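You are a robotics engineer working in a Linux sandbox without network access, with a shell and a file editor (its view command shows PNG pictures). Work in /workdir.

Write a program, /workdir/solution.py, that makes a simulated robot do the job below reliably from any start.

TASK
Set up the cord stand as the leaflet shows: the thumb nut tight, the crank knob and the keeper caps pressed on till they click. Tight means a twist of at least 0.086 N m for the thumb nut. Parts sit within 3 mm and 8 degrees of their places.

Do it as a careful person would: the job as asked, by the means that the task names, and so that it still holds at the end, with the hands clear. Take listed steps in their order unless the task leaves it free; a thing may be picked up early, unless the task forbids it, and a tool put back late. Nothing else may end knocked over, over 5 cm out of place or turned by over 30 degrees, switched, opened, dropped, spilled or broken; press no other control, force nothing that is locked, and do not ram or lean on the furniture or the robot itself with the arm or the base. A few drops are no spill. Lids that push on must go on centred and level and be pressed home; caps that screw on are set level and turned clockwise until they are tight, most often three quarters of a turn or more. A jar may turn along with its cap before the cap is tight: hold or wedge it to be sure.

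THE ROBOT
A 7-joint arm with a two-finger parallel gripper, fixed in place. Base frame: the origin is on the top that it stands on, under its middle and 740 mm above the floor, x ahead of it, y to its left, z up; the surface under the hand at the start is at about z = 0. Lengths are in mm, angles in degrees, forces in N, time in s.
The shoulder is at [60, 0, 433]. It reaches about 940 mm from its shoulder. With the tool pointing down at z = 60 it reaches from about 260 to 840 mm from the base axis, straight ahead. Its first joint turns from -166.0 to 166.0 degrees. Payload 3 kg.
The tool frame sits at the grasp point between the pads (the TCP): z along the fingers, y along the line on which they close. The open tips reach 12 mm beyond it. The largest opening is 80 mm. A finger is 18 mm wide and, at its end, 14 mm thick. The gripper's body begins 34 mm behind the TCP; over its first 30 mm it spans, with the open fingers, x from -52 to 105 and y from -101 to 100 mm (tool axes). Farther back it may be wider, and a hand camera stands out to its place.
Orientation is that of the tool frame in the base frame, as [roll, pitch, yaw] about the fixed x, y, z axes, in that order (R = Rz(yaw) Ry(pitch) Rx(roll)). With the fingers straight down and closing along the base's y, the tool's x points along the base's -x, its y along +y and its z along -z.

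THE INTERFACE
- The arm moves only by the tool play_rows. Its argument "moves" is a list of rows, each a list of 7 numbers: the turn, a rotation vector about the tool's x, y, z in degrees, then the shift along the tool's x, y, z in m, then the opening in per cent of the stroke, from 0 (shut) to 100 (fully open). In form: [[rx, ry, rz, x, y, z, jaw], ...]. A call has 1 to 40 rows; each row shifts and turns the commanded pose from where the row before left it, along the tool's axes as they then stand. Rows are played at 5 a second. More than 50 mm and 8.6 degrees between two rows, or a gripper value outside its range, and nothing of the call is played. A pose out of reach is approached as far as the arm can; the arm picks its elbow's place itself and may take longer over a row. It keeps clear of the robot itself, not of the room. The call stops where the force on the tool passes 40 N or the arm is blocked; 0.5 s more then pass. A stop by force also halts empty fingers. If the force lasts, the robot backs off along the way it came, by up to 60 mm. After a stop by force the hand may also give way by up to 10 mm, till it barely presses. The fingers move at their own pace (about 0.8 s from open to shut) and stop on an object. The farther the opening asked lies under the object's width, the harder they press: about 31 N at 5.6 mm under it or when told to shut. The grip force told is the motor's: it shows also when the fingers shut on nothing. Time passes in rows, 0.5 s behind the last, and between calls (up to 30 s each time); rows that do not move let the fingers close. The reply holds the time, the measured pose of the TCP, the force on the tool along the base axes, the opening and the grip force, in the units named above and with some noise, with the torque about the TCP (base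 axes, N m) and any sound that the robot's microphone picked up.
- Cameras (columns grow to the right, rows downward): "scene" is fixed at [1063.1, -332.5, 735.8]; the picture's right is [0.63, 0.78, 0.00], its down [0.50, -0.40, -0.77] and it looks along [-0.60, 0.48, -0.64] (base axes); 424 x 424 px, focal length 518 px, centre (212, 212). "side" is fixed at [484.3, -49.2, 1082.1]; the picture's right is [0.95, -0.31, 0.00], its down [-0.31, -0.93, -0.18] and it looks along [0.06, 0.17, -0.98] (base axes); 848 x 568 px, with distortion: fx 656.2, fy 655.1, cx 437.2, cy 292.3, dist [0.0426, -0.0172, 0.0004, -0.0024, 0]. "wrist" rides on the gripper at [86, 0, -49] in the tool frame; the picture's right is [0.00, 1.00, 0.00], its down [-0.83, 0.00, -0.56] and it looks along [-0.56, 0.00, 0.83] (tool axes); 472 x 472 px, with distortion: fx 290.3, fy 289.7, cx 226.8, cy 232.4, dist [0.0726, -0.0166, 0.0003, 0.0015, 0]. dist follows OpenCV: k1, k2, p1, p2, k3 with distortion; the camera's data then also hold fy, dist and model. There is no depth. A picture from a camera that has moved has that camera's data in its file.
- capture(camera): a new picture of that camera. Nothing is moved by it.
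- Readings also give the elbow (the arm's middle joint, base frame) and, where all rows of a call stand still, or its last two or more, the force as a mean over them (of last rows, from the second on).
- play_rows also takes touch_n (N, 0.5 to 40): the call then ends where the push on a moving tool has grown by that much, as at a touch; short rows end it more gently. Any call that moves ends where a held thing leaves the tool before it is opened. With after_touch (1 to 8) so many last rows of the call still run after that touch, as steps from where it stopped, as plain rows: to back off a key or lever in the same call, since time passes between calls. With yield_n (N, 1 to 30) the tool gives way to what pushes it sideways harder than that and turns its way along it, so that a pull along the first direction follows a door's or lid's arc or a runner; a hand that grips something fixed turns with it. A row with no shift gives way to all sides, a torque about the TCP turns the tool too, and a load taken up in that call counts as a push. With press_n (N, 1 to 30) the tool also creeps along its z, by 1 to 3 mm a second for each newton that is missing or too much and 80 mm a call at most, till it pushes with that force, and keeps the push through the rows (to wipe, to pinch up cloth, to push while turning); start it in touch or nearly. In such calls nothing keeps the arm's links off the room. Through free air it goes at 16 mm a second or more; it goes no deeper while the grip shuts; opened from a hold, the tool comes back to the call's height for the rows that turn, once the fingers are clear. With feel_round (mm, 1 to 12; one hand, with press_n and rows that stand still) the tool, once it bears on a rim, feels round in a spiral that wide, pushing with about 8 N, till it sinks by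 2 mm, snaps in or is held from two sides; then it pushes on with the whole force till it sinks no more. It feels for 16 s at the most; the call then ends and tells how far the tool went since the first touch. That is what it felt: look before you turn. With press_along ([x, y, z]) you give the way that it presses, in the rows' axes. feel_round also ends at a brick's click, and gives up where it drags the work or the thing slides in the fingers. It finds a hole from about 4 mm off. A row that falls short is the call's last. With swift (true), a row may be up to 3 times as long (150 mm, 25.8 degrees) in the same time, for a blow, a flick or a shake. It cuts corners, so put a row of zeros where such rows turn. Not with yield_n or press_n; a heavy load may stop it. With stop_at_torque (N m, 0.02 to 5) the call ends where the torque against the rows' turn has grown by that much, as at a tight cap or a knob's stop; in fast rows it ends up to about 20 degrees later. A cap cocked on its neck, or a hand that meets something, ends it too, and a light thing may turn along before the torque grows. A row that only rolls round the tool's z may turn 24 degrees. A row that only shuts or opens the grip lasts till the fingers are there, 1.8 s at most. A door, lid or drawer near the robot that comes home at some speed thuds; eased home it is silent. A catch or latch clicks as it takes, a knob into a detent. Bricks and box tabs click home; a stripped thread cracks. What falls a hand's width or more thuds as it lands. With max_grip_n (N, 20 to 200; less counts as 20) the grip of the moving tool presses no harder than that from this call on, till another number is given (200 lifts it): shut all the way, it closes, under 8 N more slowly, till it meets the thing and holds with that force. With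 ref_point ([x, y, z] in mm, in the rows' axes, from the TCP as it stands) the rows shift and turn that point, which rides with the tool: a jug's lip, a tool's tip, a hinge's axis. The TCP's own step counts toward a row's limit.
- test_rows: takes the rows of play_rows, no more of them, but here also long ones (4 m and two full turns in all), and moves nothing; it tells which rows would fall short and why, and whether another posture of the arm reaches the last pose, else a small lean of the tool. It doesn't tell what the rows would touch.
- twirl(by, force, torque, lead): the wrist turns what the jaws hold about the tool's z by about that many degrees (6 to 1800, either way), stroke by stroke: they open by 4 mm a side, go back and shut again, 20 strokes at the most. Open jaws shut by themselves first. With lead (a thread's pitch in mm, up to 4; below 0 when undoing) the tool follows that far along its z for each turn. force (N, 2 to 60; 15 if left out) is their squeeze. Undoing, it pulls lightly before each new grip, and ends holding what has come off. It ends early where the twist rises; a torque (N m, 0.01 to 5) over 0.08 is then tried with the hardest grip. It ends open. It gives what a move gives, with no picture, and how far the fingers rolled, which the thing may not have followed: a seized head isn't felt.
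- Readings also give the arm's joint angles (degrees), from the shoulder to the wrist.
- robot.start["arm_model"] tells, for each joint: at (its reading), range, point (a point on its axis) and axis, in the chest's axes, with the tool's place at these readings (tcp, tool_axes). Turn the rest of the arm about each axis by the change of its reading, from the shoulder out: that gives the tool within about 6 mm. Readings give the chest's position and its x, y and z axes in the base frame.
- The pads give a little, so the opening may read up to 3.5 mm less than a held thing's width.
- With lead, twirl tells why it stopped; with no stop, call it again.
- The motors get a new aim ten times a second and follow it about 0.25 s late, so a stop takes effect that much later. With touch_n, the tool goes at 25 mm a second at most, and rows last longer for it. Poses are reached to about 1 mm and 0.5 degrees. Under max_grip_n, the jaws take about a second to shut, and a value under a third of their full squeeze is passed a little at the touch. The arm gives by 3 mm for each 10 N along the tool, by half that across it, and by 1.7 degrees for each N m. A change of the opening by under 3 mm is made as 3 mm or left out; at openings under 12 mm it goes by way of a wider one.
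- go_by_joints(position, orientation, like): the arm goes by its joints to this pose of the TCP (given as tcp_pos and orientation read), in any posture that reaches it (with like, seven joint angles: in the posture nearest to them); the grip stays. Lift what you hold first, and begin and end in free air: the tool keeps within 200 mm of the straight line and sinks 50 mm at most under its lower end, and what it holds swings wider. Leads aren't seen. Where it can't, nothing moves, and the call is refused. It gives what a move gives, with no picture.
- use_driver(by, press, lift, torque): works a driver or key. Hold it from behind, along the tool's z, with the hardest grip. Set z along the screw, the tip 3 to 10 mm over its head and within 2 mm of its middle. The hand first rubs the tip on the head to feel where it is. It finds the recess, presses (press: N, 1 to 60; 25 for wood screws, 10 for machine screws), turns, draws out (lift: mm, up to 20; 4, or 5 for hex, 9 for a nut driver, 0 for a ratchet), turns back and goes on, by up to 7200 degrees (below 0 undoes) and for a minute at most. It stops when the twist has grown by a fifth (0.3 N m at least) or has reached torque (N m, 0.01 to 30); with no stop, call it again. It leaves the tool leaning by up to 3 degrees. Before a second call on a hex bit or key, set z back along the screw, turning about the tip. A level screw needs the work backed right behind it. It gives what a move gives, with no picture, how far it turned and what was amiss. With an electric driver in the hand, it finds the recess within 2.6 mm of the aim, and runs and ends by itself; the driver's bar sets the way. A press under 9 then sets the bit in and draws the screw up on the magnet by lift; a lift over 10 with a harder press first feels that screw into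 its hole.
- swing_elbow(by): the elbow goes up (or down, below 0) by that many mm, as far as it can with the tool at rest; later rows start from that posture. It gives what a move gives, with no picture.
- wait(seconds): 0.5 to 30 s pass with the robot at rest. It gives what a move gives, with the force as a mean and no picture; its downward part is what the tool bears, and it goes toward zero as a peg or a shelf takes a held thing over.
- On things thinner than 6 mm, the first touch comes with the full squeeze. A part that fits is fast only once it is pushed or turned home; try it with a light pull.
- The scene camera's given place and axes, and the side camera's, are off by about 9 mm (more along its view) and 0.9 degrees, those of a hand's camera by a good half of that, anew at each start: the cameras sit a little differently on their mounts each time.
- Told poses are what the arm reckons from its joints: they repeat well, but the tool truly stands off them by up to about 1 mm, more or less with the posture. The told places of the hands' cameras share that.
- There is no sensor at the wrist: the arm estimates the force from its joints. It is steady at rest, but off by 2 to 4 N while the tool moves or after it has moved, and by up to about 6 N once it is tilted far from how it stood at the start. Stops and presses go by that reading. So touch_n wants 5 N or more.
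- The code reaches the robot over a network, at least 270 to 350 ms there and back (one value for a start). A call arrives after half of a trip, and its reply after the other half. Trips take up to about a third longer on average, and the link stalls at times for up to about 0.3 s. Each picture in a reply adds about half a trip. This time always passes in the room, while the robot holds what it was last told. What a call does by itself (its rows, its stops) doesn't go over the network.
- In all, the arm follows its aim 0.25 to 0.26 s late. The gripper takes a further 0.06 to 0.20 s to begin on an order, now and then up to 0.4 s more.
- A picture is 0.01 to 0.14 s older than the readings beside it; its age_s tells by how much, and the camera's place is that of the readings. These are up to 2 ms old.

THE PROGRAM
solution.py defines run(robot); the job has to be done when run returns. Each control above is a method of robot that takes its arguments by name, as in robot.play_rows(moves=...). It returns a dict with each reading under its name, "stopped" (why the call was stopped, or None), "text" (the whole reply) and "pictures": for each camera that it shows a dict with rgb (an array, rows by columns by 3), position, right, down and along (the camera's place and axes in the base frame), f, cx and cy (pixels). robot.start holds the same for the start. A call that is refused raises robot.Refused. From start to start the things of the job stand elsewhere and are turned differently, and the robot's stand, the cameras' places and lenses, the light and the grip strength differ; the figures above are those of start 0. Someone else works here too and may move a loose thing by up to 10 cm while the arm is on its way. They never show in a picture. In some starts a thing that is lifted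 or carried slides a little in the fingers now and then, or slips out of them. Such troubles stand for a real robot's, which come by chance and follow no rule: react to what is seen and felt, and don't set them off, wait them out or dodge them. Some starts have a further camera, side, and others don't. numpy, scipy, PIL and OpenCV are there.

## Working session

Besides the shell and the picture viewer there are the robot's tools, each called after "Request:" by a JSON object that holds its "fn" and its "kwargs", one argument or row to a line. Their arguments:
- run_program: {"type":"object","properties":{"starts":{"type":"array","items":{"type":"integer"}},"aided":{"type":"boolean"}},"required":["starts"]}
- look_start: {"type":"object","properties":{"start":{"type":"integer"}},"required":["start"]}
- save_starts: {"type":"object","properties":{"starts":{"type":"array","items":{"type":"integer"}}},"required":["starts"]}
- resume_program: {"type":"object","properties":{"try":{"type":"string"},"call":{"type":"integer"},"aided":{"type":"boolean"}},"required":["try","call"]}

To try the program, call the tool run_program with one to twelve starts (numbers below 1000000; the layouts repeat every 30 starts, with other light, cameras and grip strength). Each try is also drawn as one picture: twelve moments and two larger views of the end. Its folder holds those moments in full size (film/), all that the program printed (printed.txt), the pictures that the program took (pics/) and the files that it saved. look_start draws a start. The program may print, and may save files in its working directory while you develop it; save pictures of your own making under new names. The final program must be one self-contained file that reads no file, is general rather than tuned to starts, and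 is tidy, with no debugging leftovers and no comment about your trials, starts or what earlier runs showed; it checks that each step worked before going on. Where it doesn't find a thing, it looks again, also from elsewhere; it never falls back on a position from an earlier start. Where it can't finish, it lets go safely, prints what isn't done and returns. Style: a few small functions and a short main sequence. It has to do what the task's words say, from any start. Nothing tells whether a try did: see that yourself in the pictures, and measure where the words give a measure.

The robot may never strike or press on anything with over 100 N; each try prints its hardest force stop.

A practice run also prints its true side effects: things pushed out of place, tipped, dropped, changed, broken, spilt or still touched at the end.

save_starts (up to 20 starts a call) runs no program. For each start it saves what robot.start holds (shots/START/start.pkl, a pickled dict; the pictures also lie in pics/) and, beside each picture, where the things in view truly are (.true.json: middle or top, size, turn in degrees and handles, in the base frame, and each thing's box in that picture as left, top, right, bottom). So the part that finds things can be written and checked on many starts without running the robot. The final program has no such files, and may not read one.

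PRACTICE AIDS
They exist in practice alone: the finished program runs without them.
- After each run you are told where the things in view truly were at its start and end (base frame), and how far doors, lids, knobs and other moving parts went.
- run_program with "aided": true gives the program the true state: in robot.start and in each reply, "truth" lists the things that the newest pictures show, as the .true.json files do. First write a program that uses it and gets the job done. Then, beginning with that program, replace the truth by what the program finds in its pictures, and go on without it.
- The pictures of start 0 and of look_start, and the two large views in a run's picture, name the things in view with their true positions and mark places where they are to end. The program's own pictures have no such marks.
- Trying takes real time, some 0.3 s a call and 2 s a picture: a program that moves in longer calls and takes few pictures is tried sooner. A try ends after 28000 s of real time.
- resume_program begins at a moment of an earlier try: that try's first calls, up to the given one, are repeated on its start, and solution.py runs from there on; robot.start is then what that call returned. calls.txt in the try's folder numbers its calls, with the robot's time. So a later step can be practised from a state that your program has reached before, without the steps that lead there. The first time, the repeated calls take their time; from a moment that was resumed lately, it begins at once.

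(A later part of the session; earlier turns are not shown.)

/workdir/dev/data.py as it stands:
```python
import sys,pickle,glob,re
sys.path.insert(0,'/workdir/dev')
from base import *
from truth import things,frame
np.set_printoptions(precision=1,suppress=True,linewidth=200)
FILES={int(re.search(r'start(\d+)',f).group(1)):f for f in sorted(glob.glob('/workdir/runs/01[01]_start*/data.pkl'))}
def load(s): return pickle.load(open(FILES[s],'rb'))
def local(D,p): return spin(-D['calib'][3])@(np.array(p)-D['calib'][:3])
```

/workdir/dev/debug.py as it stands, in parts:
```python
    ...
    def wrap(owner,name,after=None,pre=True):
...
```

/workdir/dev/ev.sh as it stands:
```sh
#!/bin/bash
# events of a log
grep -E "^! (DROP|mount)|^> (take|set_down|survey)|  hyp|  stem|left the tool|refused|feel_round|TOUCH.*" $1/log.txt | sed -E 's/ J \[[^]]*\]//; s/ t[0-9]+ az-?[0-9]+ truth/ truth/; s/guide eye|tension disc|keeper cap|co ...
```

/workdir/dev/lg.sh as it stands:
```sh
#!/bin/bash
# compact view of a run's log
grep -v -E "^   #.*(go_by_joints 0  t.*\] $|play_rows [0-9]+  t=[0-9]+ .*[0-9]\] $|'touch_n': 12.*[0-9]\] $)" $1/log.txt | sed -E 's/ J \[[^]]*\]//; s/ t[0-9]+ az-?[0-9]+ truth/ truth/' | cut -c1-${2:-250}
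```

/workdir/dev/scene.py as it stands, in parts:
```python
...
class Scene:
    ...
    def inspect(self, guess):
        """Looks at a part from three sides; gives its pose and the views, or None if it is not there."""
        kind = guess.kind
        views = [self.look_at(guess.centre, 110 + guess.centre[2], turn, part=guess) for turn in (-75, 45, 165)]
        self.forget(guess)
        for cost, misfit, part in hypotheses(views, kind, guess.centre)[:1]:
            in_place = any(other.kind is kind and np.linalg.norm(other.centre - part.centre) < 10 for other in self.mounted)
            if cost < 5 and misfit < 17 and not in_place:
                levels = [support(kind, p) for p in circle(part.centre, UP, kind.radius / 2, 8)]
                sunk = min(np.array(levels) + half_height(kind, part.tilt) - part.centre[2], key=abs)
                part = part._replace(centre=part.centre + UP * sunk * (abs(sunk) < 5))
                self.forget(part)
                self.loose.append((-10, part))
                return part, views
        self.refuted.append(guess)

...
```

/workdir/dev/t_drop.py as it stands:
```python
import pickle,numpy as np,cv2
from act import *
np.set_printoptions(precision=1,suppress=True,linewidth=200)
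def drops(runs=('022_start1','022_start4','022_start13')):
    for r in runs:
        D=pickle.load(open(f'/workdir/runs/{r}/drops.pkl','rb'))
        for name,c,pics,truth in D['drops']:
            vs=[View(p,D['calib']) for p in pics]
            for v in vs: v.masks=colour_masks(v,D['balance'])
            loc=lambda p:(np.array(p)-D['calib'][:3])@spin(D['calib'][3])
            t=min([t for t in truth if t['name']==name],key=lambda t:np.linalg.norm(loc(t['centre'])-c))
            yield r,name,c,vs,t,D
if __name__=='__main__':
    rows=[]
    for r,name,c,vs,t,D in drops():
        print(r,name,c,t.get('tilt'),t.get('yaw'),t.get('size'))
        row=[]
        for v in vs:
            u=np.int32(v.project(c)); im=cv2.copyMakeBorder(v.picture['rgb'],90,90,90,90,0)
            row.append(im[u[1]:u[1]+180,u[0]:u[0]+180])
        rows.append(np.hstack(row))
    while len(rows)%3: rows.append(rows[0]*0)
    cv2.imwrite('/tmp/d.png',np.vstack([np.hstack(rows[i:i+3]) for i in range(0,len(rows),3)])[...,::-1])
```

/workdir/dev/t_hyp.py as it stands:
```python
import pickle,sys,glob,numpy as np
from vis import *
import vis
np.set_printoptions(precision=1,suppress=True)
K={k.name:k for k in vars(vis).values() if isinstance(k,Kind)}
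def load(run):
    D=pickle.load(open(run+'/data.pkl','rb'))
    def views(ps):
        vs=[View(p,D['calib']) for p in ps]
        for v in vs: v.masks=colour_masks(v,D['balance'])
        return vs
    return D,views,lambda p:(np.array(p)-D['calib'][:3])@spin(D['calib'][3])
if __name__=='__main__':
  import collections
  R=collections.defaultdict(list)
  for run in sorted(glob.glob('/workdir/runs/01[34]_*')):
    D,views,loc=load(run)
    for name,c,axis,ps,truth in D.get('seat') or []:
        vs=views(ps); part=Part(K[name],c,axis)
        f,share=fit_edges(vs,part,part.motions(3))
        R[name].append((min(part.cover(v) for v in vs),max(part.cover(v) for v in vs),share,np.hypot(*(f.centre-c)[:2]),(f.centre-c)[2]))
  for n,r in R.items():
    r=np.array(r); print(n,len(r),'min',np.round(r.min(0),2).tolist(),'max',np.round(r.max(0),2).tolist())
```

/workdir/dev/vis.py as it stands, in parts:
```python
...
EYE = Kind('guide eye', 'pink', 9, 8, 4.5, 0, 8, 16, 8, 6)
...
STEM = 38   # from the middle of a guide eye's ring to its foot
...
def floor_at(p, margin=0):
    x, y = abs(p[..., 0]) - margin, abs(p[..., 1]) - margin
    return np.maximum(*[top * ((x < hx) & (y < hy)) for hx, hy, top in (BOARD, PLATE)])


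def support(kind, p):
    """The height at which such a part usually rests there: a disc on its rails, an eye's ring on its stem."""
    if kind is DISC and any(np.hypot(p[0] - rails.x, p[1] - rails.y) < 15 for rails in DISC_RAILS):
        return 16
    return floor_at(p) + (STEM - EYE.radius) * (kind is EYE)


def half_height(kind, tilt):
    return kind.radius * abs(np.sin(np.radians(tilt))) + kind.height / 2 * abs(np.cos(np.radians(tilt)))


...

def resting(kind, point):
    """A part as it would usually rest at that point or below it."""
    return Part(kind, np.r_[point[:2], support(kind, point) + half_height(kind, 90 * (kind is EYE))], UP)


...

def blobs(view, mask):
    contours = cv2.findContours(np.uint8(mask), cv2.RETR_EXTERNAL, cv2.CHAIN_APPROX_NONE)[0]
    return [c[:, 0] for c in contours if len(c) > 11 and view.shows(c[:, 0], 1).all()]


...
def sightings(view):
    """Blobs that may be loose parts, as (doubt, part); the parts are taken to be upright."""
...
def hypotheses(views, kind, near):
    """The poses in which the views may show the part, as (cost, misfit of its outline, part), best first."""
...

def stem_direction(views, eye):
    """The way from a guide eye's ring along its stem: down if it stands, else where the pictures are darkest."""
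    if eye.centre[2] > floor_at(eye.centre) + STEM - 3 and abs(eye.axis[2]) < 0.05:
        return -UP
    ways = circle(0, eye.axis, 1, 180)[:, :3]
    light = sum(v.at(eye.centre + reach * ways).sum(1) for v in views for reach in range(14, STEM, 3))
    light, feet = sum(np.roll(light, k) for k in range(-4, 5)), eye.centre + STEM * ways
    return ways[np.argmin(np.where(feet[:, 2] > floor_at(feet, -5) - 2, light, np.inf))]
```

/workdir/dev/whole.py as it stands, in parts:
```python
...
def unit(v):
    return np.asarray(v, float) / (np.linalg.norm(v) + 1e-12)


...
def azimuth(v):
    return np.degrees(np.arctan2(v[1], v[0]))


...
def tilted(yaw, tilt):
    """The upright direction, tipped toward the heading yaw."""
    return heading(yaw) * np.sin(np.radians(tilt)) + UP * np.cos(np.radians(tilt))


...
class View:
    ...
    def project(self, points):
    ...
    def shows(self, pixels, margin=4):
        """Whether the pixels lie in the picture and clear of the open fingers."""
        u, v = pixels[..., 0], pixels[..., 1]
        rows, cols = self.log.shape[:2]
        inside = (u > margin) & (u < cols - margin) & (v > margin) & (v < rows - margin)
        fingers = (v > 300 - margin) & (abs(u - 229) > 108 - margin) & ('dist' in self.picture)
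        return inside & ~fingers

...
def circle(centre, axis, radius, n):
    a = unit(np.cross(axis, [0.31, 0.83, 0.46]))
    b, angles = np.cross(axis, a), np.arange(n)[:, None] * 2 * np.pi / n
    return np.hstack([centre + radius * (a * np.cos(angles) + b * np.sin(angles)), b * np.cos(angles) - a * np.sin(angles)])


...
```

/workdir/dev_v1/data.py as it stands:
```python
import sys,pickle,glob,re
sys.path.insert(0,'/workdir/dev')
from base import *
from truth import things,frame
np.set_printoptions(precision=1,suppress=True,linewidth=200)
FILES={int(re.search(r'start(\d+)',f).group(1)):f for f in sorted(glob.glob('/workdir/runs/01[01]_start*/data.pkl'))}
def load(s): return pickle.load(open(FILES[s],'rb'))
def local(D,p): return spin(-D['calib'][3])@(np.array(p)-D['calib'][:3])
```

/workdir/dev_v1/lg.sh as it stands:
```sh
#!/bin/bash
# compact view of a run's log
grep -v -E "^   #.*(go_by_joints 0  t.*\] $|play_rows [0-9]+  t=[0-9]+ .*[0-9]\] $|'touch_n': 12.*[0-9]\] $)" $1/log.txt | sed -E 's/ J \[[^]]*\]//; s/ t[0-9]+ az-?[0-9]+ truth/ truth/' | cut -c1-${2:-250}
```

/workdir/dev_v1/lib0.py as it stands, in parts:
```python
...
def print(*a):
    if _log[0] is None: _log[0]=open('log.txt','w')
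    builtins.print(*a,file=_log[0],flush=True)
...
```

```bash
cd /workdir/dev; cat t_drop2.py | head -50; for s in 2 7 9 4; do echo == $s; ./ev.sh ../runs/027_start$s 130 | grep -v TOUCH | head -24; done
```

```text
from t_drop import *
K={k.name:k for k in (EYE,SPOOL,WHEEL)}
rng=np.random.default_rng(0)
for r,name,c,vs,t,D in drops():
    k=K[name]
    gs=sorted([(d,p) for v in vs for d,p in sightings(v) if p.kind is k and np.hypot(*(p.centre-c)[:2])<70],key=lambda s:s[0])
    print(r,name,c,t['tilt'],'yaw',round(wrap(t['yaw']-D['calib'][3])),'sight',len(gs))
    for g in [p.centre for d,p in gs[:2]]+[np.r_[c[:2]+rng.normal(0,20,2),support(k,c)+k.height/2]]:
        h=hypotheses(vs,k,g)
        print('    off',(g-c),' | '.join(f'c{x[0]:.1f} m{x[1]:.1f} t{x[2].tilt:.0f} az{azimuth(x[2].axis):.0f} {x[2].centre-c}' for x in h[:2]))
== 2
> survey [call 26]
 hyp c-5.8 m6.8 t90 | c-0.2 m13.1 t0 @[-260. -14.6 47.1] truth d=[ -0.1 -0.6 -14.1] tilt 0 yaw 90
 stem [-0.0, -0.0, -1.0] az-180 truth d=[ -0.1 -0.6 -14. ] tilt 0 yaw 90
> take G(c0 P([-260. -14.6 53. ] y-180 l0) w8/26 lay0 h44 True) d734 rel14 [call 107]
! DROP P([-259.4 -14.6 142.8] y-180 l-0) [0, 0]
! mount TROUBLE the part has slipped
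 hyp c-4.8 m7.2 t90 | c-0.3 m13.1 t0 @[-259.5 -14.3 47. ] truth d=[ -0.7 -0.8 -14. ] tilt 0 yaw 90
 stem [-0.0, -0.0, -1.0] az-180 truth d=[ -0.7 -0.8 -14. ] tilt 0 yaw 90
> take G(c0 P([-259.5 -14.3 53. ] y-6 l0) w8/26 lay0 h44 True) d733 rel188 [call 138]
! DROP P([-246.3 -17.1 208.6] y-6 l0) [0, 0]
! mount TROUBLE the part has slipped
 hyp 
 hyp c4.0 m21.7 t90 | c7.8 m26.5 t0 | c8.1 m25.8 t90 @[-202.2 -19.3 31.4] truth d=[11.3 4.2 1.6] tilt 0 yaw 90
> survey 90 [call 184]
 hyp 
 hyp c7.6 m25.9 t90 | c8.8 m27.4 t0 | c15.2 m24.8 t30 @[-197.6 -14.3 38.4] truth d=[ 6.7 -0.8 -5.4] tilt 0 yaw 90
> survey 180 [call 277]
 hyp 
 hyp c6.7 m23.0 t90 | c8.0 m24.5 t90 | c8.4 m27.5 t0 @[-201.5 -19.8 32.3] truth d=[10.6 4.7 0.7] tilt 0 yaw 90
! mount TROUBLE no was found
> survey 90 [call 370]
 hyp 
 hyp c8.8 m27.6 t90 | c8.9 m28.2 t90 | c9.6 m28.4 t90 @[-195.9 -16.6 40.3] truth d=[ 5. 1.5 -7.3] tilt 0 yaw 90
 hyp 
== 7
> survey [call 26]
 hyp c-6.1 m8.4 t90 | c2.6 m14.5 t0 | c7.9 m14.3 t33 @[-260. -14.3 46.7] truth d=[ 0.4 -1.7 -13.7] tilt 0 yaw 90
 stem [-0.0, -0.0, -1.0] az-180 truth d=[ 0.4 -1.7 -14. ] tilt 0 yaw 90
> take G(c0 P([-260. -14.3 53. ] y178 l0) w8/26 lay0 h44 True) d701 rel17 [call 107]
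! DROP P([-259.9 -14.2 207.5] y178 l-0) [0, 0]
! mount TROUBLE the part has slipped
 hyp c-6.4 m6.7 t0 | c-1.5 m11.6 t90 | c0.1 m5.7 t26 @[-261. -33.8 21.7] truth d=[-0.7 14.3 1.3] tilt 90 yaw -47
 stem [-0.37, 0.93, 0.0] az112 truth d=[-0.7 14.3 1.3] tilt 90 yaw -47
> take G(c65 P([-260.2 -35.7 28.6] y-68 l50) w18/36 lay-35 h41 False) d695 rel129 [call 143]
> set_down [call 149]
! DROP P([-260.4 -36. 208.1] y-69 l-0) [-1.0, -7.0]
 hyp c-6.7 m5.8 t90 | c-0.4 m14.3 t0 | c6.6 m12.7 t39 @[-272.8 -30.8 17.3] truth d=[13.9 -1.5 -1.3] tilt 82 yaw 87
 stem [0.03, 0.0, 1.0] az2 truth d=[13.9 -1.5 -1.3] tilt 82 yaw 87
! mount TROUBLE the hand has no room or does not reach there
 hyp c-6.2 m8.3 t90 | c0.3 m14.3 t0 | c2.5 m17.9 t90 @[-273. -30.6 17.1] truth d=[14.1 -1.6 -1.1] tilt 82 yaw 87
 stem [0.97, 0.01, -0.25] az1 truth d=[14.1 -1.6 -1.1] tilt 82 yaw 87
! mount TROUBLE the hand has no room or does not reach there
 hyp c-5.4 m7.3 t90 | c-1.4 m14.0 t0 | c8.6 m12.9 t28 @[-272.9 -30.8 17.5] truth d=[14. -1.5 -1.5] tilt 82 yaw 87
 stem [0.97, 0.01, -0.25] az0 truth d=[14. -1.5 -1.5] tilt 82 yaw 87
! mount TROUBLE the hand has no room or does not reach there
 hyp c-4.5 m8.1 t90 | c-1.4 m13.7 t0 | c3.2 m10.6 t59 @[-272.8 -30.7 17.2] truth d=[14. -1.6 -1.2] tilt 82 yaw 87
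 stem [-0.06, 0.0, 1.0] az179 truth d=[14. -1.6 -1.2] tilt 82 yaw 87
! mount TROUBLE the hand has no room or does not reach there
 hyp c-3.6 m10.2 t90 | c1.1 m14.8 t0 | c2.7 m11.8 t75 @[-272.9 -30.5 18. ] truth d=[14. -1.8 -2. ] tilt 82 yaw 87
== 9
> survey [call 25]
 hyp c-6.3 m7.5 t90 | c0.4 m13.7 t0 | c4.6 m12.5 t50 @[-259.9 -15.2 46.6] truth d=[ -0.6 1.3 -13.6] tilt 0 yaw 90
 stem [-0.0, -0.0, -1.0] az-180 truth d=[ -0.6 1.3 -14. ] tilt 0 yaw 90
> take G(c0 P([-259.9 -15.2 53. ] y-178 l0) w8/26 lay0 h44 True) d514 rel28 [call 111]
! DROP P([-39.4 30.1 91.9] y90 l-0) [0, 0]
! mount TROUBLE the part does not go on
> set_down [call 129]
 hyp c-7.5 m5.4 t90 | c0.6 m14.1 t0 | c4.9 m12.3 t50 @[-360. -242.9 37.5] truth d=[ -0.8 1.3 -13.5] tilt 0 yaw -180
 stem [-0.0, -0.0, -1.0] az-180 truth d=[ -0.8 1.3 -14. ] tilt 0 yaw -180
> take G(c0 P([-360. -242.9 44. ] y-87 l0) w8/26 lay0 h44 True) d562 rel93 [call 160]
! DROP P([-200.3 -107.2 208. ] y120 l-0) [0, 0]
! mount TROUBLE the part has slipped
 hyp c-7.1 m3.6 t11 | c-6.6 m4.4 t40 | c-6.6 m4.4 t29 @[-192.4 -161.2 3.3] truth d=[-5.8 14.3 0.7] tilt 90 yaw -65
 stem [0.01, 0.98, 0.19] az89 truth d=[-5.8 14.3 0.7] tilt 90 yaw -65
> take G(c175 P([-192.1 -164.3 20. ] y-75 l35) w18/36 lay24 h26 False) d402 rel116 [call 197]
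! mount TROUBLE the fingers did not find the part
 hyp c-6.7 m8.1 t0 | c-1.5 m13.2 t90 | c0.0 m13.2 t90 @[-196. -155.7 2.3] truth d=[-7.1 13.8 1.7] tilt 90 yaw -65
 stem [-0.06, 1.0, 0.0] az94 truth d=[-7.1 13.8 1.7] tilt 90 yaw -65
! mount TROUBLE the hand has no room or does not reach there
 hyp c-6.5 m7.8 t0 | c-0.5 m13.0 t90 | c-0.1 m13.1 t90 @[-195.9 -155.7 2.5] truth d=[-7.2 13.9 1.5] tilt 90 yaw -65
 stem [-0.03, 1.0, 0.0] az92 truth d=[-7.2 13.9 1.5] tilt 90 yaw -65
! mount TROUBLE the hand has no room or does not reach there
 hyp c-6.8 m7.4 t0 | c-2.0 m12.5 t90 | c-0.4 m12.8 t90 @[-196. -155.7 2.6] truth d=[-7.2 13.8 1.4] tilt 90 yaw -65
 stem [-0.06, 1.0, 0.0] az94 truth d=[-7.2 13.8 1.4] tilt 90 yaw -65
== 4
> survey [call 25]
 hyp c-5.7 m7.2 t90 | c0.0 m13.3 t0 | c4.7 m11.9 t63 @[-260.2 -14.3 46.6] truth d=[ -0.3 0.3 -13.6] tilt 0 yaw 90
 stem [-0.0, -0.0, -1.0] az-180 truth d=[ -0.3 0.3 -14. ] tilt 0 yaw 90
> take G(c0 P([-260.2 -14.3 53. ] y175 l0) w8/26 lay0 h44 True) d734 rel9 [call 106]
! DROP P([-259.9 -14.2 142.5] y175 l-0) [0, 0]
! mount TROUBLE the part has slipped
 hyp c-6.7 m7.9 t90 | c1.7 m13.5 t0 | c2.3 m16.4 t90 @[-223.4 -13. 16.7] truth d=[-14.4 -2.4 4.3] tilt 100 yaw 105
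 stem [0.95, 0.26, -0.18] az15 truth d=[-14.4 -2.4 4.3] tilt 100 yaw 105
> take G(c124 P([-228. -14.3 32.5] y-165 l20) w8/26 lay30 h24 False) d703 rel30 [call 137]
> set_down [call 143]
 hyp c-6.3 m6.7 t90 | c1.9 m13.7 t0 | c5.2 m10.2 t43 @[-120.1 -214.3 7.9] truth d=[ -0. -12.8 -0.9] tilt 82 yaw -176
 stem [-0.03, 0.97, -0.25] az92 truth d=[ -0. -12.8 -0.9] tilt 82 yaw -176
> take G(c114 P([-120.3 -206.8 19.6] y92 l50) w8/26 lay35 h22 False) d572 rel-90 [call 174]
> set_down [call 180]
 hyp c-5.9 m5.9 t90 | c-0.6 m13.7 t0 | c6.2 m10.3 t42 @[ 90.2 -243.5 8. ] truth d=[-1.8 15.3 -1. ] tilt 82 yaw 7
 stem [-0.22, 0.95, -0.24] az103 truth d=[-1.8 15.3 -1. ] tilt 82 yaw 7
! mount TROUBLE the hand has no room or does not reach there
 hyp c-4.4 m5.5 t90 | c0.4 m14.4 t0 | c5.1 m20.0 t90 @[ 90.5 -243.6 9.1] truth d=[-2. 15.4 -2.1] tilt 82 yaw 7
 stem [-0.27, 0.94, -0.19] az106 truth d=[-2. 15.4 -2.1] tilt 82 yaw 7
! mount TROUBLE the hand has no room or does not reach there
 hyp c-5.7 m5.7 t90 | c-0.3 m14.2 t0 | c5.6 m10.8 t36 @[ 90.5 -243.4 8.3] truth d=[-2.1 15.3 -1.3] tilt 82 yaw 7
 stem [-0.14, 0.95, -0.26] az99 truth d=[-2.1 15.3 -1.3] tilt 82 yaw 7
! mount TROUBLE the hand has no room or does not reach there
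 hyp c-4.8 m6.5 t90 | c0.6 m14.6 t0 | c4.3 m19.0 t90 @[ 90. -243.5 8.8] truth d=[-1.6 15.4 -1.8] tilt 82 yaw 7
```

```bash
cd /workdir/dev; cat > t_eye.py <<'E'
from t_hyp import *
def cases():
    for run in sorted(glob.glob('/workdir/runs/02[2-9]_*')+glob.glob('/workdir/runs/0[3-9]?_*')):
        try: D,views,loc=load(run)
        except Exception: continue
        seen=[]
        for name,near,ps,truth in D.get('hyp') or []:
            if name!='guide eye' or not truth: continue
            T=[t for t in truth if t['name'].endswith('eye')]
            if not T: continue
            t=min(T,key=lambda t:np.linalg.norm(loc(t['centre'])-near)+50*(t['tilt']<5))
            c=loc(t['centre'])
            if t['tilt']<5 or np.linalg.norm((c-near)[:2])>60: continue
            n=sum(np.linalg.norm(c-s)<2 for s in seen); seen.append(c)
            if n>=2: continue
            yield run[-11:],near,views(ps),t,c,D,n
if __name__=='__main__':
    tiles=[]
    for r,near,vs,t,c,D,n in cases():
        if n: continue
        print(r,near,c,{k:v for k,v in t.items() if k not in('name','centre')} if not tiles else t['tilt'],round(wrap(t['yaw']-D['calib'][3])))
        row=[]
        for v in vs:
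            u=v.project(c); im=cv2.getRectSubPix(v.picture['rgb'],(130,130),tuple(map(float,u)))
            row.append(cv2.resize(im,None,fx=1.3,fy=1.3,interpolation=cv2.INTER_CUBIC))
        tiles.append(np.hstack(row))
    while len(tiles)%3: tiles.append(tiles[0]*0)
    im=np.vstack([np.hstack(tiles[i:i+3]) for i in range(0,len(tiles),3)])
    cv2.imwrite('/tmp/eyes.png',im[...,::-1])
E
python3 t_eye.py
```

```text
022_start13 [  60. -220.    4.] [  61.7 -228.5    7. ] {'size': [8.0, 18.0, 47.0], 'yaw': -42.0, 'tilt': 82, 'foot_top_z': [-5.0, 19.0]} 3
/024_start2 [-39.9  29.8  59. ] [-86.9  59.2  27. ] 90 -52
/024_start7 [-190.2  -14.8   47. ] [-168.3  -15.4   21. ] 101 90
/027_start2 [-246.   -17.5   47. ] [-218.5  -15.8   20. ] 70 94
/027_start4 [-260.3  -14.1   47. ] [-237.9  -15.5   21. ] 100 105
/027_start4 [-120. -220.   38.] [-120.1 -227.1    7. ] 82 -176
/027_start4 [  90.5 -245.3   38. ] [  88.5 -228.2    7. ] 82 7
/027_start7 [-259.9  -14.1   47. ] [-261.7  -19.6   23. ] 90 -47
/027_start7 [-260.2  -36.4   47. ] [-258.9  -32.3   16. ] 82 87
/027_start9 [-200.4 -106.3   47. ] [-198.2 -146.8    4. ] 90 -65
/027_start9 [-192.4 -161.2    3.3] [-203.2 -141.9    4. ] 90 -65
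```

View /tmp/eyes.png

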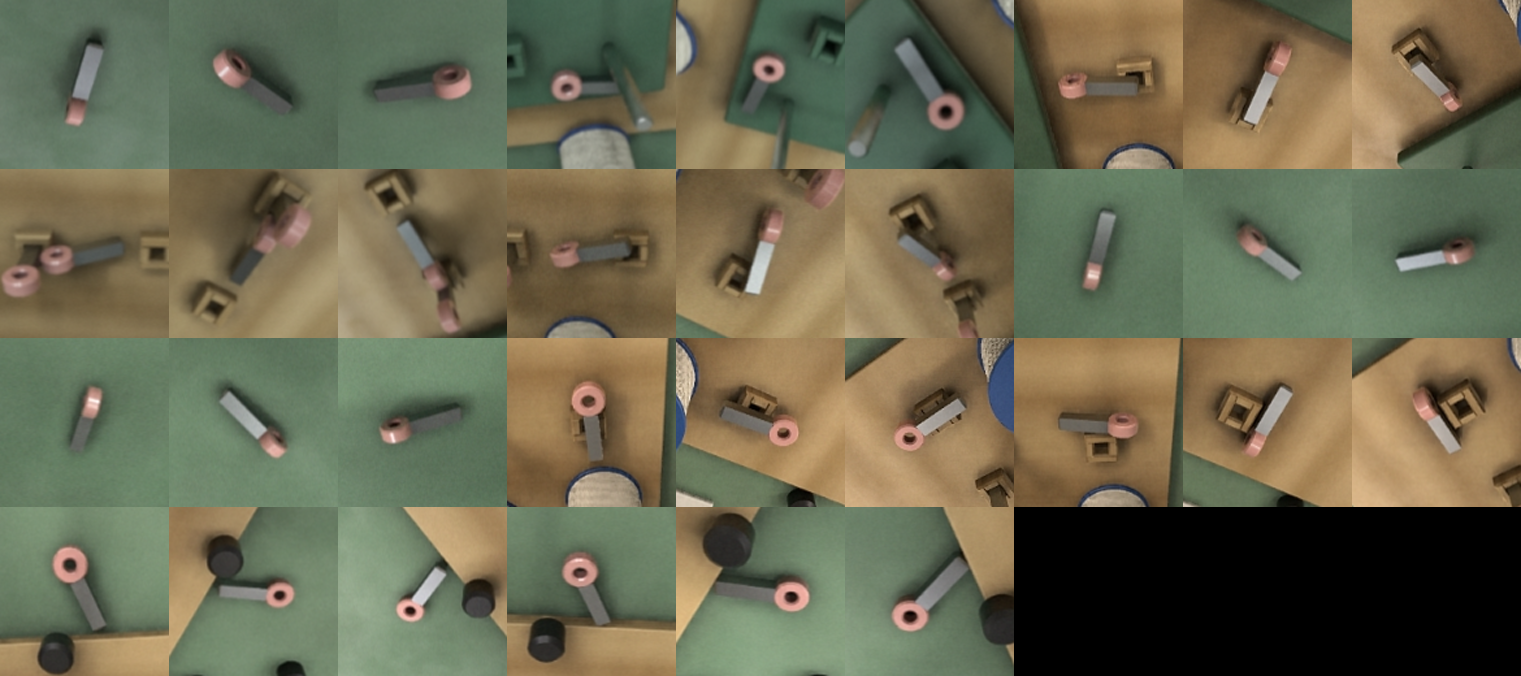

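```bash
cd /workdir/dev; cat > t_eye2.py <<'E'
from t_eye import *
tiles=[]
for r,near,vs,t,c,D,n in cases():
    if n: continue
    row=[]
    for v in vs:
        rr,light,b=np.moveaxis(np.float32(v.log-D['balance']),-1,0); red,blue=rr-light,b-light; pale=blue+.36*red
        im=np.dstack([v.masks['pink']*255,np.clip(pale*700,0,255),v.masks['steel']*255]).astype(np.uint8)
        u=v.project(c); im=cv2.getRectSubPix(im,(130,130),tuple(map(float,u)))
        row.append(cv2.resize(im,None,fx=1.3,fy=1.3,interpolation=cv2.INTER_CUBIC))
    tiles.append(np.hstack(row))
while len(tiles)%3: tiles.append(tiles[0]*0)
im=np.vstack([np.hstack(tiles[i:i+3]) for i in range(0,len(tiles),3)])
cv2.imwrite('/tmp/eyes.png',im[...,::-1])
E
python3 t_eye2.py
```

```text
(no output)
```

View /tmp/eyes.png

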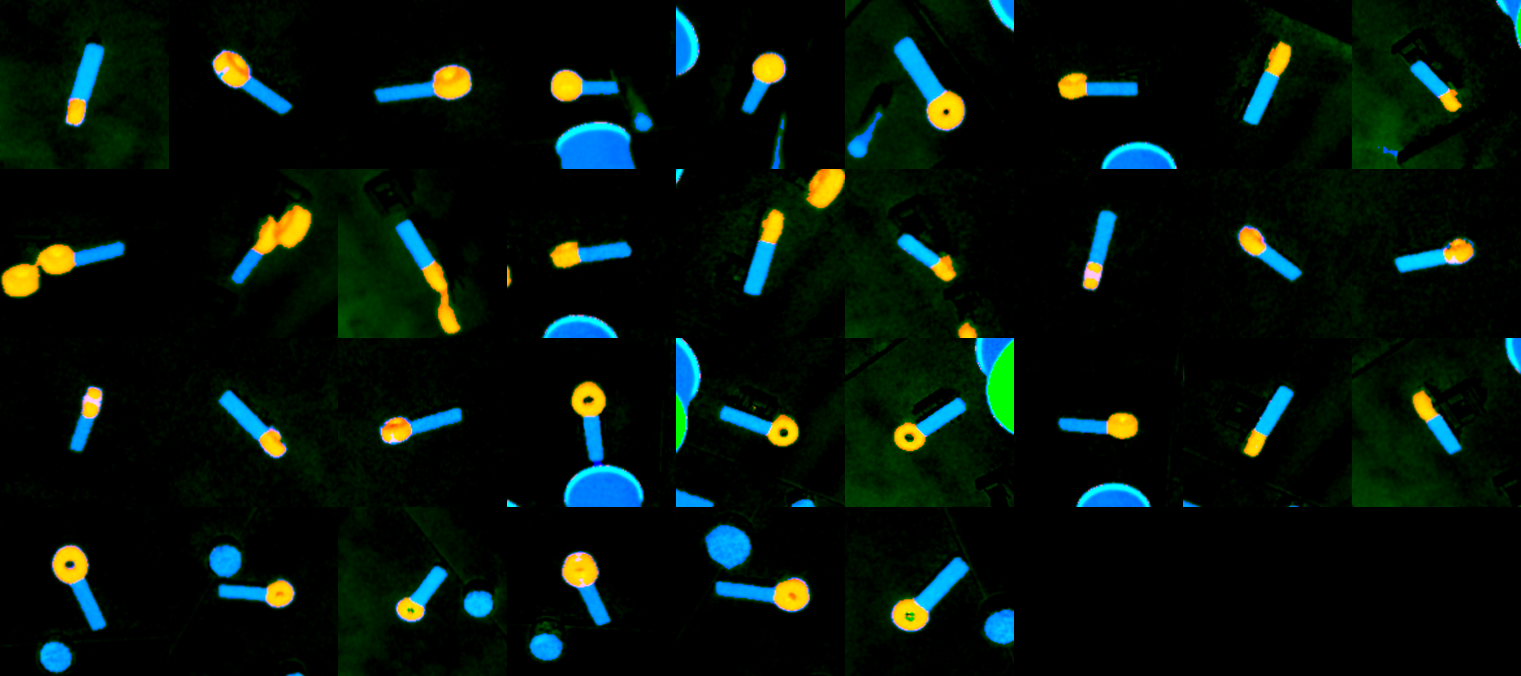

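```bash
cd /workdir/dev; ./lg.sh ../runs/027_start9 190 | grep -A12 -m1 "DROP" ; for d in ../runs/0{1,2}[0-9]_start*; do n=$(grep -c "left the tool" $d/log.txt 2>/dev/null); t=$(grep -c "> take" $d/log.txt 2>/dev/null); echo -n "$(basename $d | sed s/_start/:/)=$n/$t "; done
```

```text
! DROP guide eye P([-39.4  30.1  91.9] y90 l-0) [0, 0]
   #124 play_rows 13 {'touch_n': 8} t=178 [423.3, -20.8, 76.4] F [0.2, -0.3, 1.7] gap 7.4 32.9 
   #125 play_rows 5 {'touch_n': 8} t=179 [423.4, -20.8, 76.3] F [0.1, 0.0, 1.5] gap 7.4 32.3 ['stopped in row 3: TOUCH']
  inhand [('guide eye', array([-0.6,  0.3, 29.3]), 1)] tcp err [0. 0. 0.]
> push_home  guide eye 23 P([-40.  30.  67.] y90 l0) [call 126]
   #127 play_rows 10 {'press_n': 15, 'press_along': [1.6007154344330122e-18, 0.0, 1.0]} t=183 [424.5, -20.7, 76.2] F [-1.0, -0.5, 14.9] gap 7.4 32.6 
  inhand [('guide eye', array([ 0.2, -0.6, 30.2]), 1)] tcp err [0. 0. 0.]
! push_home TROUBLE the part does not go on
! mount TROUBLE the part does not go on
> empty_hand  guide eye [call 129]
> set_down  guide eye [call 129]
  NEW eye [-360.1 -240.9  120. ] 2 [call 135]
  inhand [] tcp err [-0.5  0.5  0. ]
010:27=0/0 010:7=0/0 011:0=0/0 011:10=0/0 011:11=0/0 011:12=0/0 011:17=0/0 011:18=0/0 011:19=0/0 011:23=0/0 011:29=0/0 011:3=0/0 011:5=0/0 011:9=0/0 012:3=0/0 013:25=0/20 014:0=0/15 014:1=0/20 014:10=0/5 014:2=1/22 014:7=0/16 014:9=0/10 015:7=0/0 016:1=/ 017:7=/ 017:9=/ 018:7=/ 019:0=0/22 019:10=0/4 019:2=0/4 019:28=0/5 019:7=1/9 019:9=1/11 020:2=/ 021:2=/ 022:1=0/5 022:13=2/5 022:4=0/5 023:10=0/0 023:13=0/0 023:2=0/0 023:28=0/0 023:7=0/0 023:9=0/0 024:10=0/22 024:2=1/1 024:28=0/22 024:7=3/5 024:9=0/5 025:2=0/8 025:7=1/15 026:7=0/0 027:2=0/2 027:4=0/3 027:7=0/2 027:9=0/3 
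```

```bash
cd /workdir/dev; cat t_sight.py | head -40; python3 - <<'E'
import re
s=open('vis.py').read()
a=s.index('def stem_direction')
s=s[:a]+'''def stem_direction(views, eye):
    """The way from a guide eye's ring along its steel stem."""
    if eye.centre[2] > floor_at(eye.centre) + STEM - 3 and abs(eye.axis[2]) < 0.05:
        return -UP
    ways = np.array([tilted(yaw, tilt) for yaw in range(0, 360, 2) for tilt in range(30, 180, 2)])
    points = eye.centre + np.arange(14, STEM, 4)[:, None, None] * ways
    steel = [v.at(points, cv2.GaussianBlur(np.float32(v.masks['steel']), (0, 0), 4)).sum(0) for v in views]
    return ways[np.argmax(sum(steel) + np.min(steel, 0))]
'''
s=s.replace('''def blobs(view, mask):
    contours = cv2.findContours(np.uint8(mask), cv2.RETR_EXTERNAL, cv2.CHAIN_APPROX_NONE)[0]
    return [c[:, 0] for c in contours if len(c) > 11 and view.shows(c[:, 0], 1).all()]
''','''def halves(blob):
    """The two ends of a blob that has a waist, as it has where two parts touch."""
    hull = cv2.convexHull(blob, returnPoints=False)[:, 0]
    bays = []
    for first, last in zip(np.sort(hull), np.r_[np.sort(hull)[1:], hull.min() + len(blob)]):
        shore = blob[np.arange(first, last + 1) % len(blob)] - blob[first]
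        depths = abs(shore @ unit([shore[-1, 1], -shore[-1, 0]]))
        bays.append((depths.max(), (first + depths.argmax()) % len(blob)))
    (depth, a), (_, b) = sorted(bays)[-2:]
    a, b = sorted((a, b))
    return [blob[a:b + 1], np.r_[blob[b:], blob[:a + 1]]] if depth > 1.5 + len(blob) / 200 else []


def blobs(view, mask):
    outlines = [c[:, 0] for c in cv2.findContours(np.uint8(mask), cv2.RETR_EXTERNAL, cv2.CHAIN_APPROX_NONE)[0] if len(c) > 11]
    return [b for whole in outlines for b in [whole, *halves(whole)] if len(b) > 11 and view.shows(b, 1).all()]
''')
open('vis.py','w').write(s)
E
cat > t_eye3.py <<'E'
from t_eye import *
for r,near,vs,t,c,D,n in cases():
    gs=sorted([(d,p) for v in vs for d,p in sightings(v) if p.kind is EYE and np.hypot(*(p.centre-c)[:2])<50],key=lambda s:s[0])
    for g in [near]+[p.centre for d,p in gs[:1]]:
        h=hypotheses(vs,EYE,g)
        if not h: print(r,'none'); continue
        cost,m,p=h[0]; s=stem_direction(vs,p)
        print(r,f'c{cost:.0f} m{m:.0f} t{p.tilt:.0f}',p.centre,f'stem az{azimuth(s):.0f} tilt{np.degrees(np.arccos(-s[2])):.0f} true',t['tilt'],'mid err',p.centre+14.5*s-c)
E
python3 t_eye3.py
```

```text
from data import *
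from vis import *
import collections
ST=collections.defaultdict(list); FP=[]
for s in sorted(FILES):
    D=load(s); V=[View(p,D['calib']) for p in D['cal']+D['survey']]
    bal=reference_colour(V)
    for v in V: v.masks=colour_masks(v,bal)
    S=[x for v in V for x in sightings(v)]
    T=[(t['name'].split()[-1],local(D,t['centre'])) for t in D['truth'] if t['name'].split()[-1] in('spool','knob','cap','wheel','roller','spring','nut','eye','disc')]
    used=set(); line_=[]
    for k,p in T:
        m=[i for i,(d,x) in enumerate(S) if np.linalg.norm((x.centre-p)[:2])<(30 if k=='spool' else 14)]
        used|=set(m); ok=[i for i in m if S[i][1].kind.name.endswith(k)]; line_.append(f'{k}{len(ok)}'+''.join('!'+S[i][1].kind.name.split()[-1][:2]+f'{S[i][0]:.0f}' for i in m if i not in ok))
        if not ok: print('  MISS',s,k,p)
        else: i=min(ok,key=lambda i:S[i][0]); ST[k].append((S[i][0],np.linalg.norm((S[i][1].centre-p)[:2])))
    fp=[x for i,x in enumerate(S) if i not in used and not(abs(x[1].centre[0])<140 and abs(x[1].centre[1])<85)]
    print(s,' '.join(sorted(line_)),'| FP',len(fp)); FP+=[(s,*x) for x in fp]
np.set_printoptions(precision=1)
for k,x in ST.items(): print(k,*[np.percentile(np.array(x)[:,j],[0,50,100]) for j in(0,1)])
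for s,d,x in FP:
    if -385<x.centre[1]<165: print(s,x.kind.name.split()[-1],x.centre[:2].round(),f'{d:.1f}',end=' ; ')
022_start13 c-6 m8 t90 [  61.7 -242.3    7.8] stem az94 tilt92 true 82 mid err [-1.1  0.7  1.3]
022_start13 c-5 m8 t90 [  61.7 -242.3    7.8] stem az94 tilt92 true 82 mid err [-1.1  0.7  1.3]
/024_start2 c-9 m4 t0 [-72.1  57.4  26.1] stem az172 tilt100 true 90 mid err [0.7 0.2 1.6]
/024_start2 c-9 m4 t0 [-72.1  57.4  26.1] stem az172 tilt100 true 90 mid err [0.7 0.2 1.6]
/024_start2 c-8 m5 t0 [-72.3  57.8  26.2] stem az174 tilt100 true 90 mid err [0.4 0.1 1.7]
/024_start2 c-8 m5 t0 [-72.3  57.8  26.2] stem az174 tilt100 true 90 mid err [0.4 0.1 1.7]
/024_start7 c-6 m7 t90 [-154.1  -14.5   17.3] stem az180 tilt112 true 101 mid err [0.8 0.8 1.7]
/024_start7 c-6 m7 t90 [-154.1  -14.5   17.3] stem az180 tilt112 true 101 mid err [0.8 0.9 1.7]
/024_start7 c-7 m7 t90 [-154.7  -14.8   17.9] stem az180 tilt110 true 101 mid err [0.  0.6 1.9]
/024_start7 c-7 m7 t90 [-154.6  -14.8   17.7] stem az180 tilt112 true 101 mid err [0.3 0.6 2.1]
/027_start2 c-0 m14 t90 [-204.3  -14.9   25.5] stem az-176 tilt76 true 70 mid err [ 0.1 -0.1  1.9]
/027_start2 c-5 m9 t90 [-189.8  -14.8   47.1] stem az-180 tilt0 true 70 mid err [28.7  1.  12.6]
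/027_start2 c-5 m10 t90 [-189.9  -14.6   47.1] stem az-180 tilt0 true 70 mid err [28.6  1.2 12.6]
/027_start2 c-4 m10 t90 [-189.9  -14.6   47.1] stem az-180 tilt0 true 70 mid err [28.5  1.2 12.6]
/027_start4 c-7 m8 t90 [-223.4  -13.    16.7] stem az-166 tilt110 true 100 mid err [ 1.2 -0.9  0.7]
/027_start4 c-6 m8 t90 [-190.4  -14.4   47.3] stem az-180 tilt0 true 100 mid err [47.5  1.1 11.8]
/027_start4 c-6 m7 t90 [-120.1 -214.3    7.9] stem az-86 tilt90 true 82 mid err [ 1.1 -1.6  0.9]
/027_start4 c-7 m7 t90 [-120.1 -214.3    7.9] stem az-86 tilt90 true 82 mid err [ 1.1 -1.6  0.9]
/027_start4 c-6 m6 t90 [  90.2 -243.5    8. ] stem az98 tilt90 true 82 mid err [-0.2 -1.   1. ]
/027_start4 c-6 m6 t90 [  90.2 -243.5    8. ] stem az98 tilt90 true 82 mid err [-0.2 -1.   1. ]
/027_start4 c-4 m6 t90 [  90.5 -243.6    9.1] stem az98 tilt88 true 82 mid err [-0.  -1.1  1.6]
/027_start4 c-5 m6 t90 [  90.3 -243.4    8.9] stem az98 tilt88 true 82 mid err [-0.1 -0.9  1.4]
/027_start7 c-6 m7 t0 [-261.   -33.8   21.7] stem az94 tilt102 true 90 mid err [-0.2 -0.1  1.7]
/027_start7 c-6 m7 t0 [-261.   -33.8   21.7] stem az94 tilt102 true 90 mid err [-0.3 -0.1  1.7]
/027_start7 c-7 m6 t90 [-272.8  -30.8   17.3] stem az-2 tilt90 true 82 mid err [0.6 1.  1.3]
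/027_start7 c-7 m6 t90 [-272.8  -30.8   17.3] stem az-2 tilt90 true 82 mid err [0.6 1.  1.3]
/027_start7 c-6 m8 t90 [-273.   -30.6   17.1] stem az-2 tilt92 true 82 mid err [0.4 1.1 1.6]
/027_start7 c-6 m8 t90 [-273.   -30.7   17. ] stem az-2 tilt92 true 82 mid err [0.4 1.1 1.5]
/027_start9 c-7 m4 t11 [-192.4 -161.2    3.3] stem az110 tilt100 true 90 mid err [ 0.9 -0.9  1.8]
/027_start9 c-7 m8 t0 [-192.2 -161.7    2.2] stem az110 tilt102 true 90 mid err [ 1.2 -1.5  1.2]
/027_start9 c-7 m8 t0 [-196.  -155.7    2.3] stem az114 tilt100 true 90 mid err [ 1.3 -0.8  0.8]
/027_start9 c-7 m8 t0 [-196.  -155.7    2.3] stem az114 tilt100 true 90 mid err [ 1.3 -0.8  0.8]
/027_start9 c-6 m8 t0 [-195.9 -155.7    2.5] stem az114 tilt100 true 90 mid err [ 1.4 -0.8  1. ]
/027_start9 c-7 m8 t0 [-195.9 -155.7    2.5] stem az114 tilt100 true 90 mid err [ 1.4 -0.8  1. ]
```

```bash
cd /workdir/dev; python3 - <<'E'
s=open('vis.py').read()
s=s.replace('''    """The way from a guide eye's ring along its steel stem."""''','''    """The way from a guide eye's ring along its stem, of which the upper face shows as steel."""''')
s=s.replace("points = eye.centre + np.arange(14, STEM, 4)[:, None, None] * ways","points = eye.centre + EYE.height / 2 * UP + np.arange(14, STEM, 4)[:, None, None] * ways")
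s=s.replace('''def resting(kind, point):''','''def settled(part):
    """The part moved onto what it rests on, if that is near."""
    around = circle(part.centre, UP, part.kind.radius / 2, 8)[:, :3]
    levels = np.r_[floor_at(around), [support(part.kind, p) for p in around]]
    sunk = min(levels + half_height(part.kind, part.tilt) - part.centre[2], key=abs)
    return part._replace(centre=part.centre + UP * sunk * (abs(sunk) < 5))


def resting(kind, point):''')
open('vis.py','w').write(s)
s=open('scene.py').read()
s=s.replace('''                levels = [support(kind, p) for p in circle(part.centre, UP, kind.radius / 2, 8)]
                sunk = min(np.array(levels) + half_height(kind, part.tilt) - part.centre[2], key=abs)
                part = part._replace(centre=part.centre + UP * sunk * (abs(sunk) < 5))
''','''                part = settled(part)
''')
open('scene.py','w').write(s)
E
sed -i 's/cost,m,p=h\[0\]; /cost,m,p=h[0]; p=settled(p); /; s/for g in \[near\]+.*/for g in [near]:/' t_eye3.py; python3 t_eye3.py
```

```text
022_start13 c-6 m8 t90 [  61.7 -242.3    9. ] stem az94 tilt80 true 82 mid err [-1.1  0.5 -0.5]
/024_start2 c-9 m4 t0 [-72.1  57.4  25. ] stem az172 tilt92 true 90 mid err [ 0.5  0.2 -1.5]
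/024_start2 c-8 m5 t0 [-72.3  57.8  25. ] stem az174 tilt94 true 90 mid err [ 0.3  0.1 -1. ]
/024_start7 c-6 m7 t90 [-154.1  -14.5   18. ] stem az180 tilt102 true 101 mid err [0.1 0.8 0. ]
/024_start7 c-7 m7 t90 [-154.7  -14.8   18. ] stem az180 tilt102 true 101 mid err [-0.5  0.6  0. ]
/027_start2 c-0 m14 t90 [-204.3  -14.9   25.5] stem az-176 tilt68 true 70 mid err [ 0.7 -0.   0. ]
/027_start2 c-5 m10 t90 [-189.9  -14.6   47. ] stem az-180 tilt0 true 70 mid err [28.6  1.2 12.5]
/027_start4 c-7 m8 t90 [-223.4  -13.    18. ] stem az-164 tilt100 true 100 mid err [ 0.7 -1.5 -0.5]
/027_start4 c-6 m7 t90 [-120.1 -214.3    9. ] stem az-86 tilt80 true 82 mid err [ 1.  -1.4 -0.5]
/027_start4 c-6 m6 t90 [  90.2 -243.5    9. ] stem az96 tilt78 true 82 mid err [ 0.3 -1.2 -1. ]
/027_start4 c-4 m6 t90 [  90.5 -243.6    9. ] stem az98 tilt80 true 82 mid err [ 0.  -1.3 -0.5]
/027_start7 c-6 m7 t0 [-261.   -33.8   21.7] stem az94 tilt92 true 90 mid err [-0.3  0.2 -0.8]
/027_start7 c-7 m6 t90 [-272.8  -30.8   18. ] stem az-2 tilt80 true 82 mid err [ 0.3  1.  -0.5]
/027_start7 c-6 m8 t90 [-273.   -30.6   18. ] stem az-2 tilt80 true 82 mid err [ 0.2  1.2 -0.5]
/027_start9 c-7 m4 t11 [-192.4 -161.2    5.6] stem az110 tilt86 true 90 mid err [ 0.9 -0.7  0.6]
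/027_start9 c-7 m8 t0 [-196.  -155.7    4. ] stem az114 tilt88 true 90 mid err [ 1.2 -0.6 -0.5]
/027_start9 c-6 m8 t0 [-195.9 -155.7    4. ] stem az114 tilt88 true 90 mid err [ 1.3 -0.6 -0.5]
```

```bash
cd /workdir/dev; cat > t_reg.py <<'E'
from t_hyp import *
H=vis.halves
n=bad=0
for run in sorted(sum([glob.glob(f'/workdir/runs/{p}_*') for p in sys.argv[1:]],[])):
    try: D,views,loc=load(run)
    except Exception: continue
    for name,near,ps,truth in D.get('hyp') or []:
        if not truth: continue
        vs=views(ps); k=K[name]
        vis.halves=lambda b:[]; a=hypotheses(vs,k,near)
        vis.halves=H; b=hypotheses(vs,k,near); n+=1
        if bool(a)!=bool(b) or a and (np.linalg.norm(a[0][2].centre-b[0][2].centre)>0.4 or abs(a[0][0]-b[0][0])>1.5):
            T=[t for t in truth if t['name'].split()[-1]==name.split()[-1]]
            def f(h):
                if not h: return None
                t=min(T,key=lambda t:np.linalg.norm(loc(t['centre'])-h[0][2].centre),default=None)
                return f'c{h[0][0]:.0f} m{h[0][1]:.0f} t{h[0][2].tilt:.0f} '+(f"{loc(t['centre'])-h[0][2].centre} T{t['tilt']}" if t else 'none')
            print(run[-11:],name,f(a),'->',f(b))
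print(n)
E
(timeout 570 python3 t_reg.py 013 014 019 024 > /tmp/reg.txt 2>&1 &) ; timeout 570 python3 t_sight.py > /tmp/sight.txt 2>&1; grep -E "MISS" /tmp/sight.txt; grep -E "^[a-z]+ \[" /tmp/sight.txt; tail -1 /tmp/sight.txt | cut -c1-1500; sleep 100; cat /tmp/reg.txt
```

```text
  MISS 0 disc [177.6 -20.8  18. ]
  MISS 11 spool [-304.   141.1   35. ]
  MISS 17 disc [178.3 -21.3  19.7]
spool [0.8 1.5 7.9] [ 0.3  2.6 16.9]
eye [0.2 0.8 1.7] [0.3 1.8 3.4]
disc [0.7 1.1 2.6] [0.3 1.4 8.7]
spring [1.1 1.7 4.5] [0.3 1.4 3.6]
wheel [0.8 1.  1.5] [3.3 4.3 5.8]
roller [0.9 1.5 3.1] [0.6 1.2 2.9]
nut [0.9 1.3 1.9] [0.4 2.  3.1]
knob [0.7 1.2 1.8] [0.8 2.7 8.2]
cap [0.6 1.3 3.2] [0.1 1.7 3.7]
0 spring [-113. -102.] 1.8 ; 0 spring [-180.  -76.] 3.3 ; 0 spring [-181.   32.] 3.4 ; 0 spring [-172.  -48.] 5.8 ; 0 spring [-143.  -11.] 3.4 ; 0 eye [-284.   -7.] 2.2 ; 3 spring [-126.  117.] 3.8 ; 3 spring [-132.  133.] 3.2 ; 3 spring [-162.   68.] 3.9 ; 3 spring [  43. -106.] 5.6 ; 3 disc [195. -24.] 3.3 ; 3 spring [153.   8.] 3.3 ; 3 spring [-90. -85.] 3.7 ; 3 spring [-157.   77.] 4.4 ; 3 spring [-159.  -33.] 4.8 ; 3 spring [ 261. -117.] 5.0 ; 3 spool [-547. -211.] 4.7 ; 5 spring [-119.  109.] 3.1 ; 5 spring [-161.   71.] 3.7 ; 5 spring [146.  -5.] 3.5 ; 5 spring [-98. -95.] 2.4 ; 7 spring [-128.  115.] 2.2 ; 7 spring [-130.  118.] 2.7 ; 7 disc [194. -24.] 3.3 ; 7 spring [149.   6.] 4.2 ; 7 eye [-280.  -13.] 3.1 ; 7 eye [318. -79.] 2.5 ; 7 knob [302. -92.] 1.9 ; 7 knob [ 304. -102.] 3.1 ; 9 spring [151.  67.] 2.7 ; 9 spring [-161.   76.] 3.9 ; 9 roller [-192.  -90.] 3.3 ; 9 spring [-104. -102.] 1.9 ; 9 nut [229.  42.] 1.8 ; 9 eye [338.   7.] 3.7 ; 9 eye [338.   7.] 3.5 ; 9 spring [ 248. -126.] 5.4 ; 10 spring [-140.    9.] 4.2 ; 10 spring [-158.   63.] 2.6 ; 10 disc [196. -25.] 3.4 ;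 10 spring [155.  14.] 4.5 ; 10 spring [-157.   66.] 5.2 ; 10 eye [-283.  -15.] 3.1 ; 10 spring [-159.   21.] 2.4 ; 11 spring [-127.  111.] 1.7 ; 11 spring [-162.   67.] 1.8 ; 11 roller [192. -24.] 3.4 ; 11 spring [148.   3.] 3.0 ; 11 spring [-93. -91.] 4.1 ; 11 spring [-94. -92.] 4.5 ; 11 spring [-156.   77.] 5.0 ; 11 eye [-283.  -12.] 2.9 ; 11 eye [ 262. -139.] 2.3 ; 11 spool [-559. -210.] 
```

```bash
cd /workdir/dev; sed 's/^import collections/import collections,vis; vis.halves=lambda b:[]/' t_sight.py > /tmp/ts2.py; cp /tmp/ts2.py ts2.py; timeout 500 python3 ts2.py > /tmp/sight0.txt 2>&1; rm ts2.py; grep MISS /tmp/sight0.txt;  grep -E "^[a-z]+ \[" /tmp/sight0.txt; for f in /tmp/sight0.txt /tmp/sight.txt; do grep -o "FP [0-9]*" $f | tr '\n' ' '; echo; done; cat /tmp/reg.txt
```

```text
  MISS 0 disc [177.6 -20.8  18. ]
  MISS 11 spool [-304.   141.1   35. ]
  MISS 17 disc [178.3 -21.3  19.7]
spool [0.8 1.5 7.9] [ 0.3  2.6 16.9]
eye [0.2 0.8 1.7] [0.3 1.8 3.4]
disc [0.7 1.2 2.8] [0.1 1.5 8.7]
spring [1.1 1.7 4.5] [0.3 1.4 3.6]
wheel [0.8 1.  1.5] [3.3 4.3 5.8]
roller [0.9 1.5 3.1] [0.6 1.2 2.9]
nut [0.9 1.3 1.9] [0.4 2.  3.1]
knob [0.7 1.2 1.8] [0.8 2.7 8.2]
cap [0.6 1.3 3.2] [0.1 1.7 3.7]
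FP 7 FP 9 FP 4 FP 7 FP 6 FP 6 FP 9 FP 6 FP 5 FP 8 FP 6 FP 5 FP 8 FP 10 
FP 9 FP 11 FP 4 FP 8 FP 9 FP 8 FP 10 FP 9 FP 7 FP 10 FP 7 FP 6 FP 9 FP 11 
```

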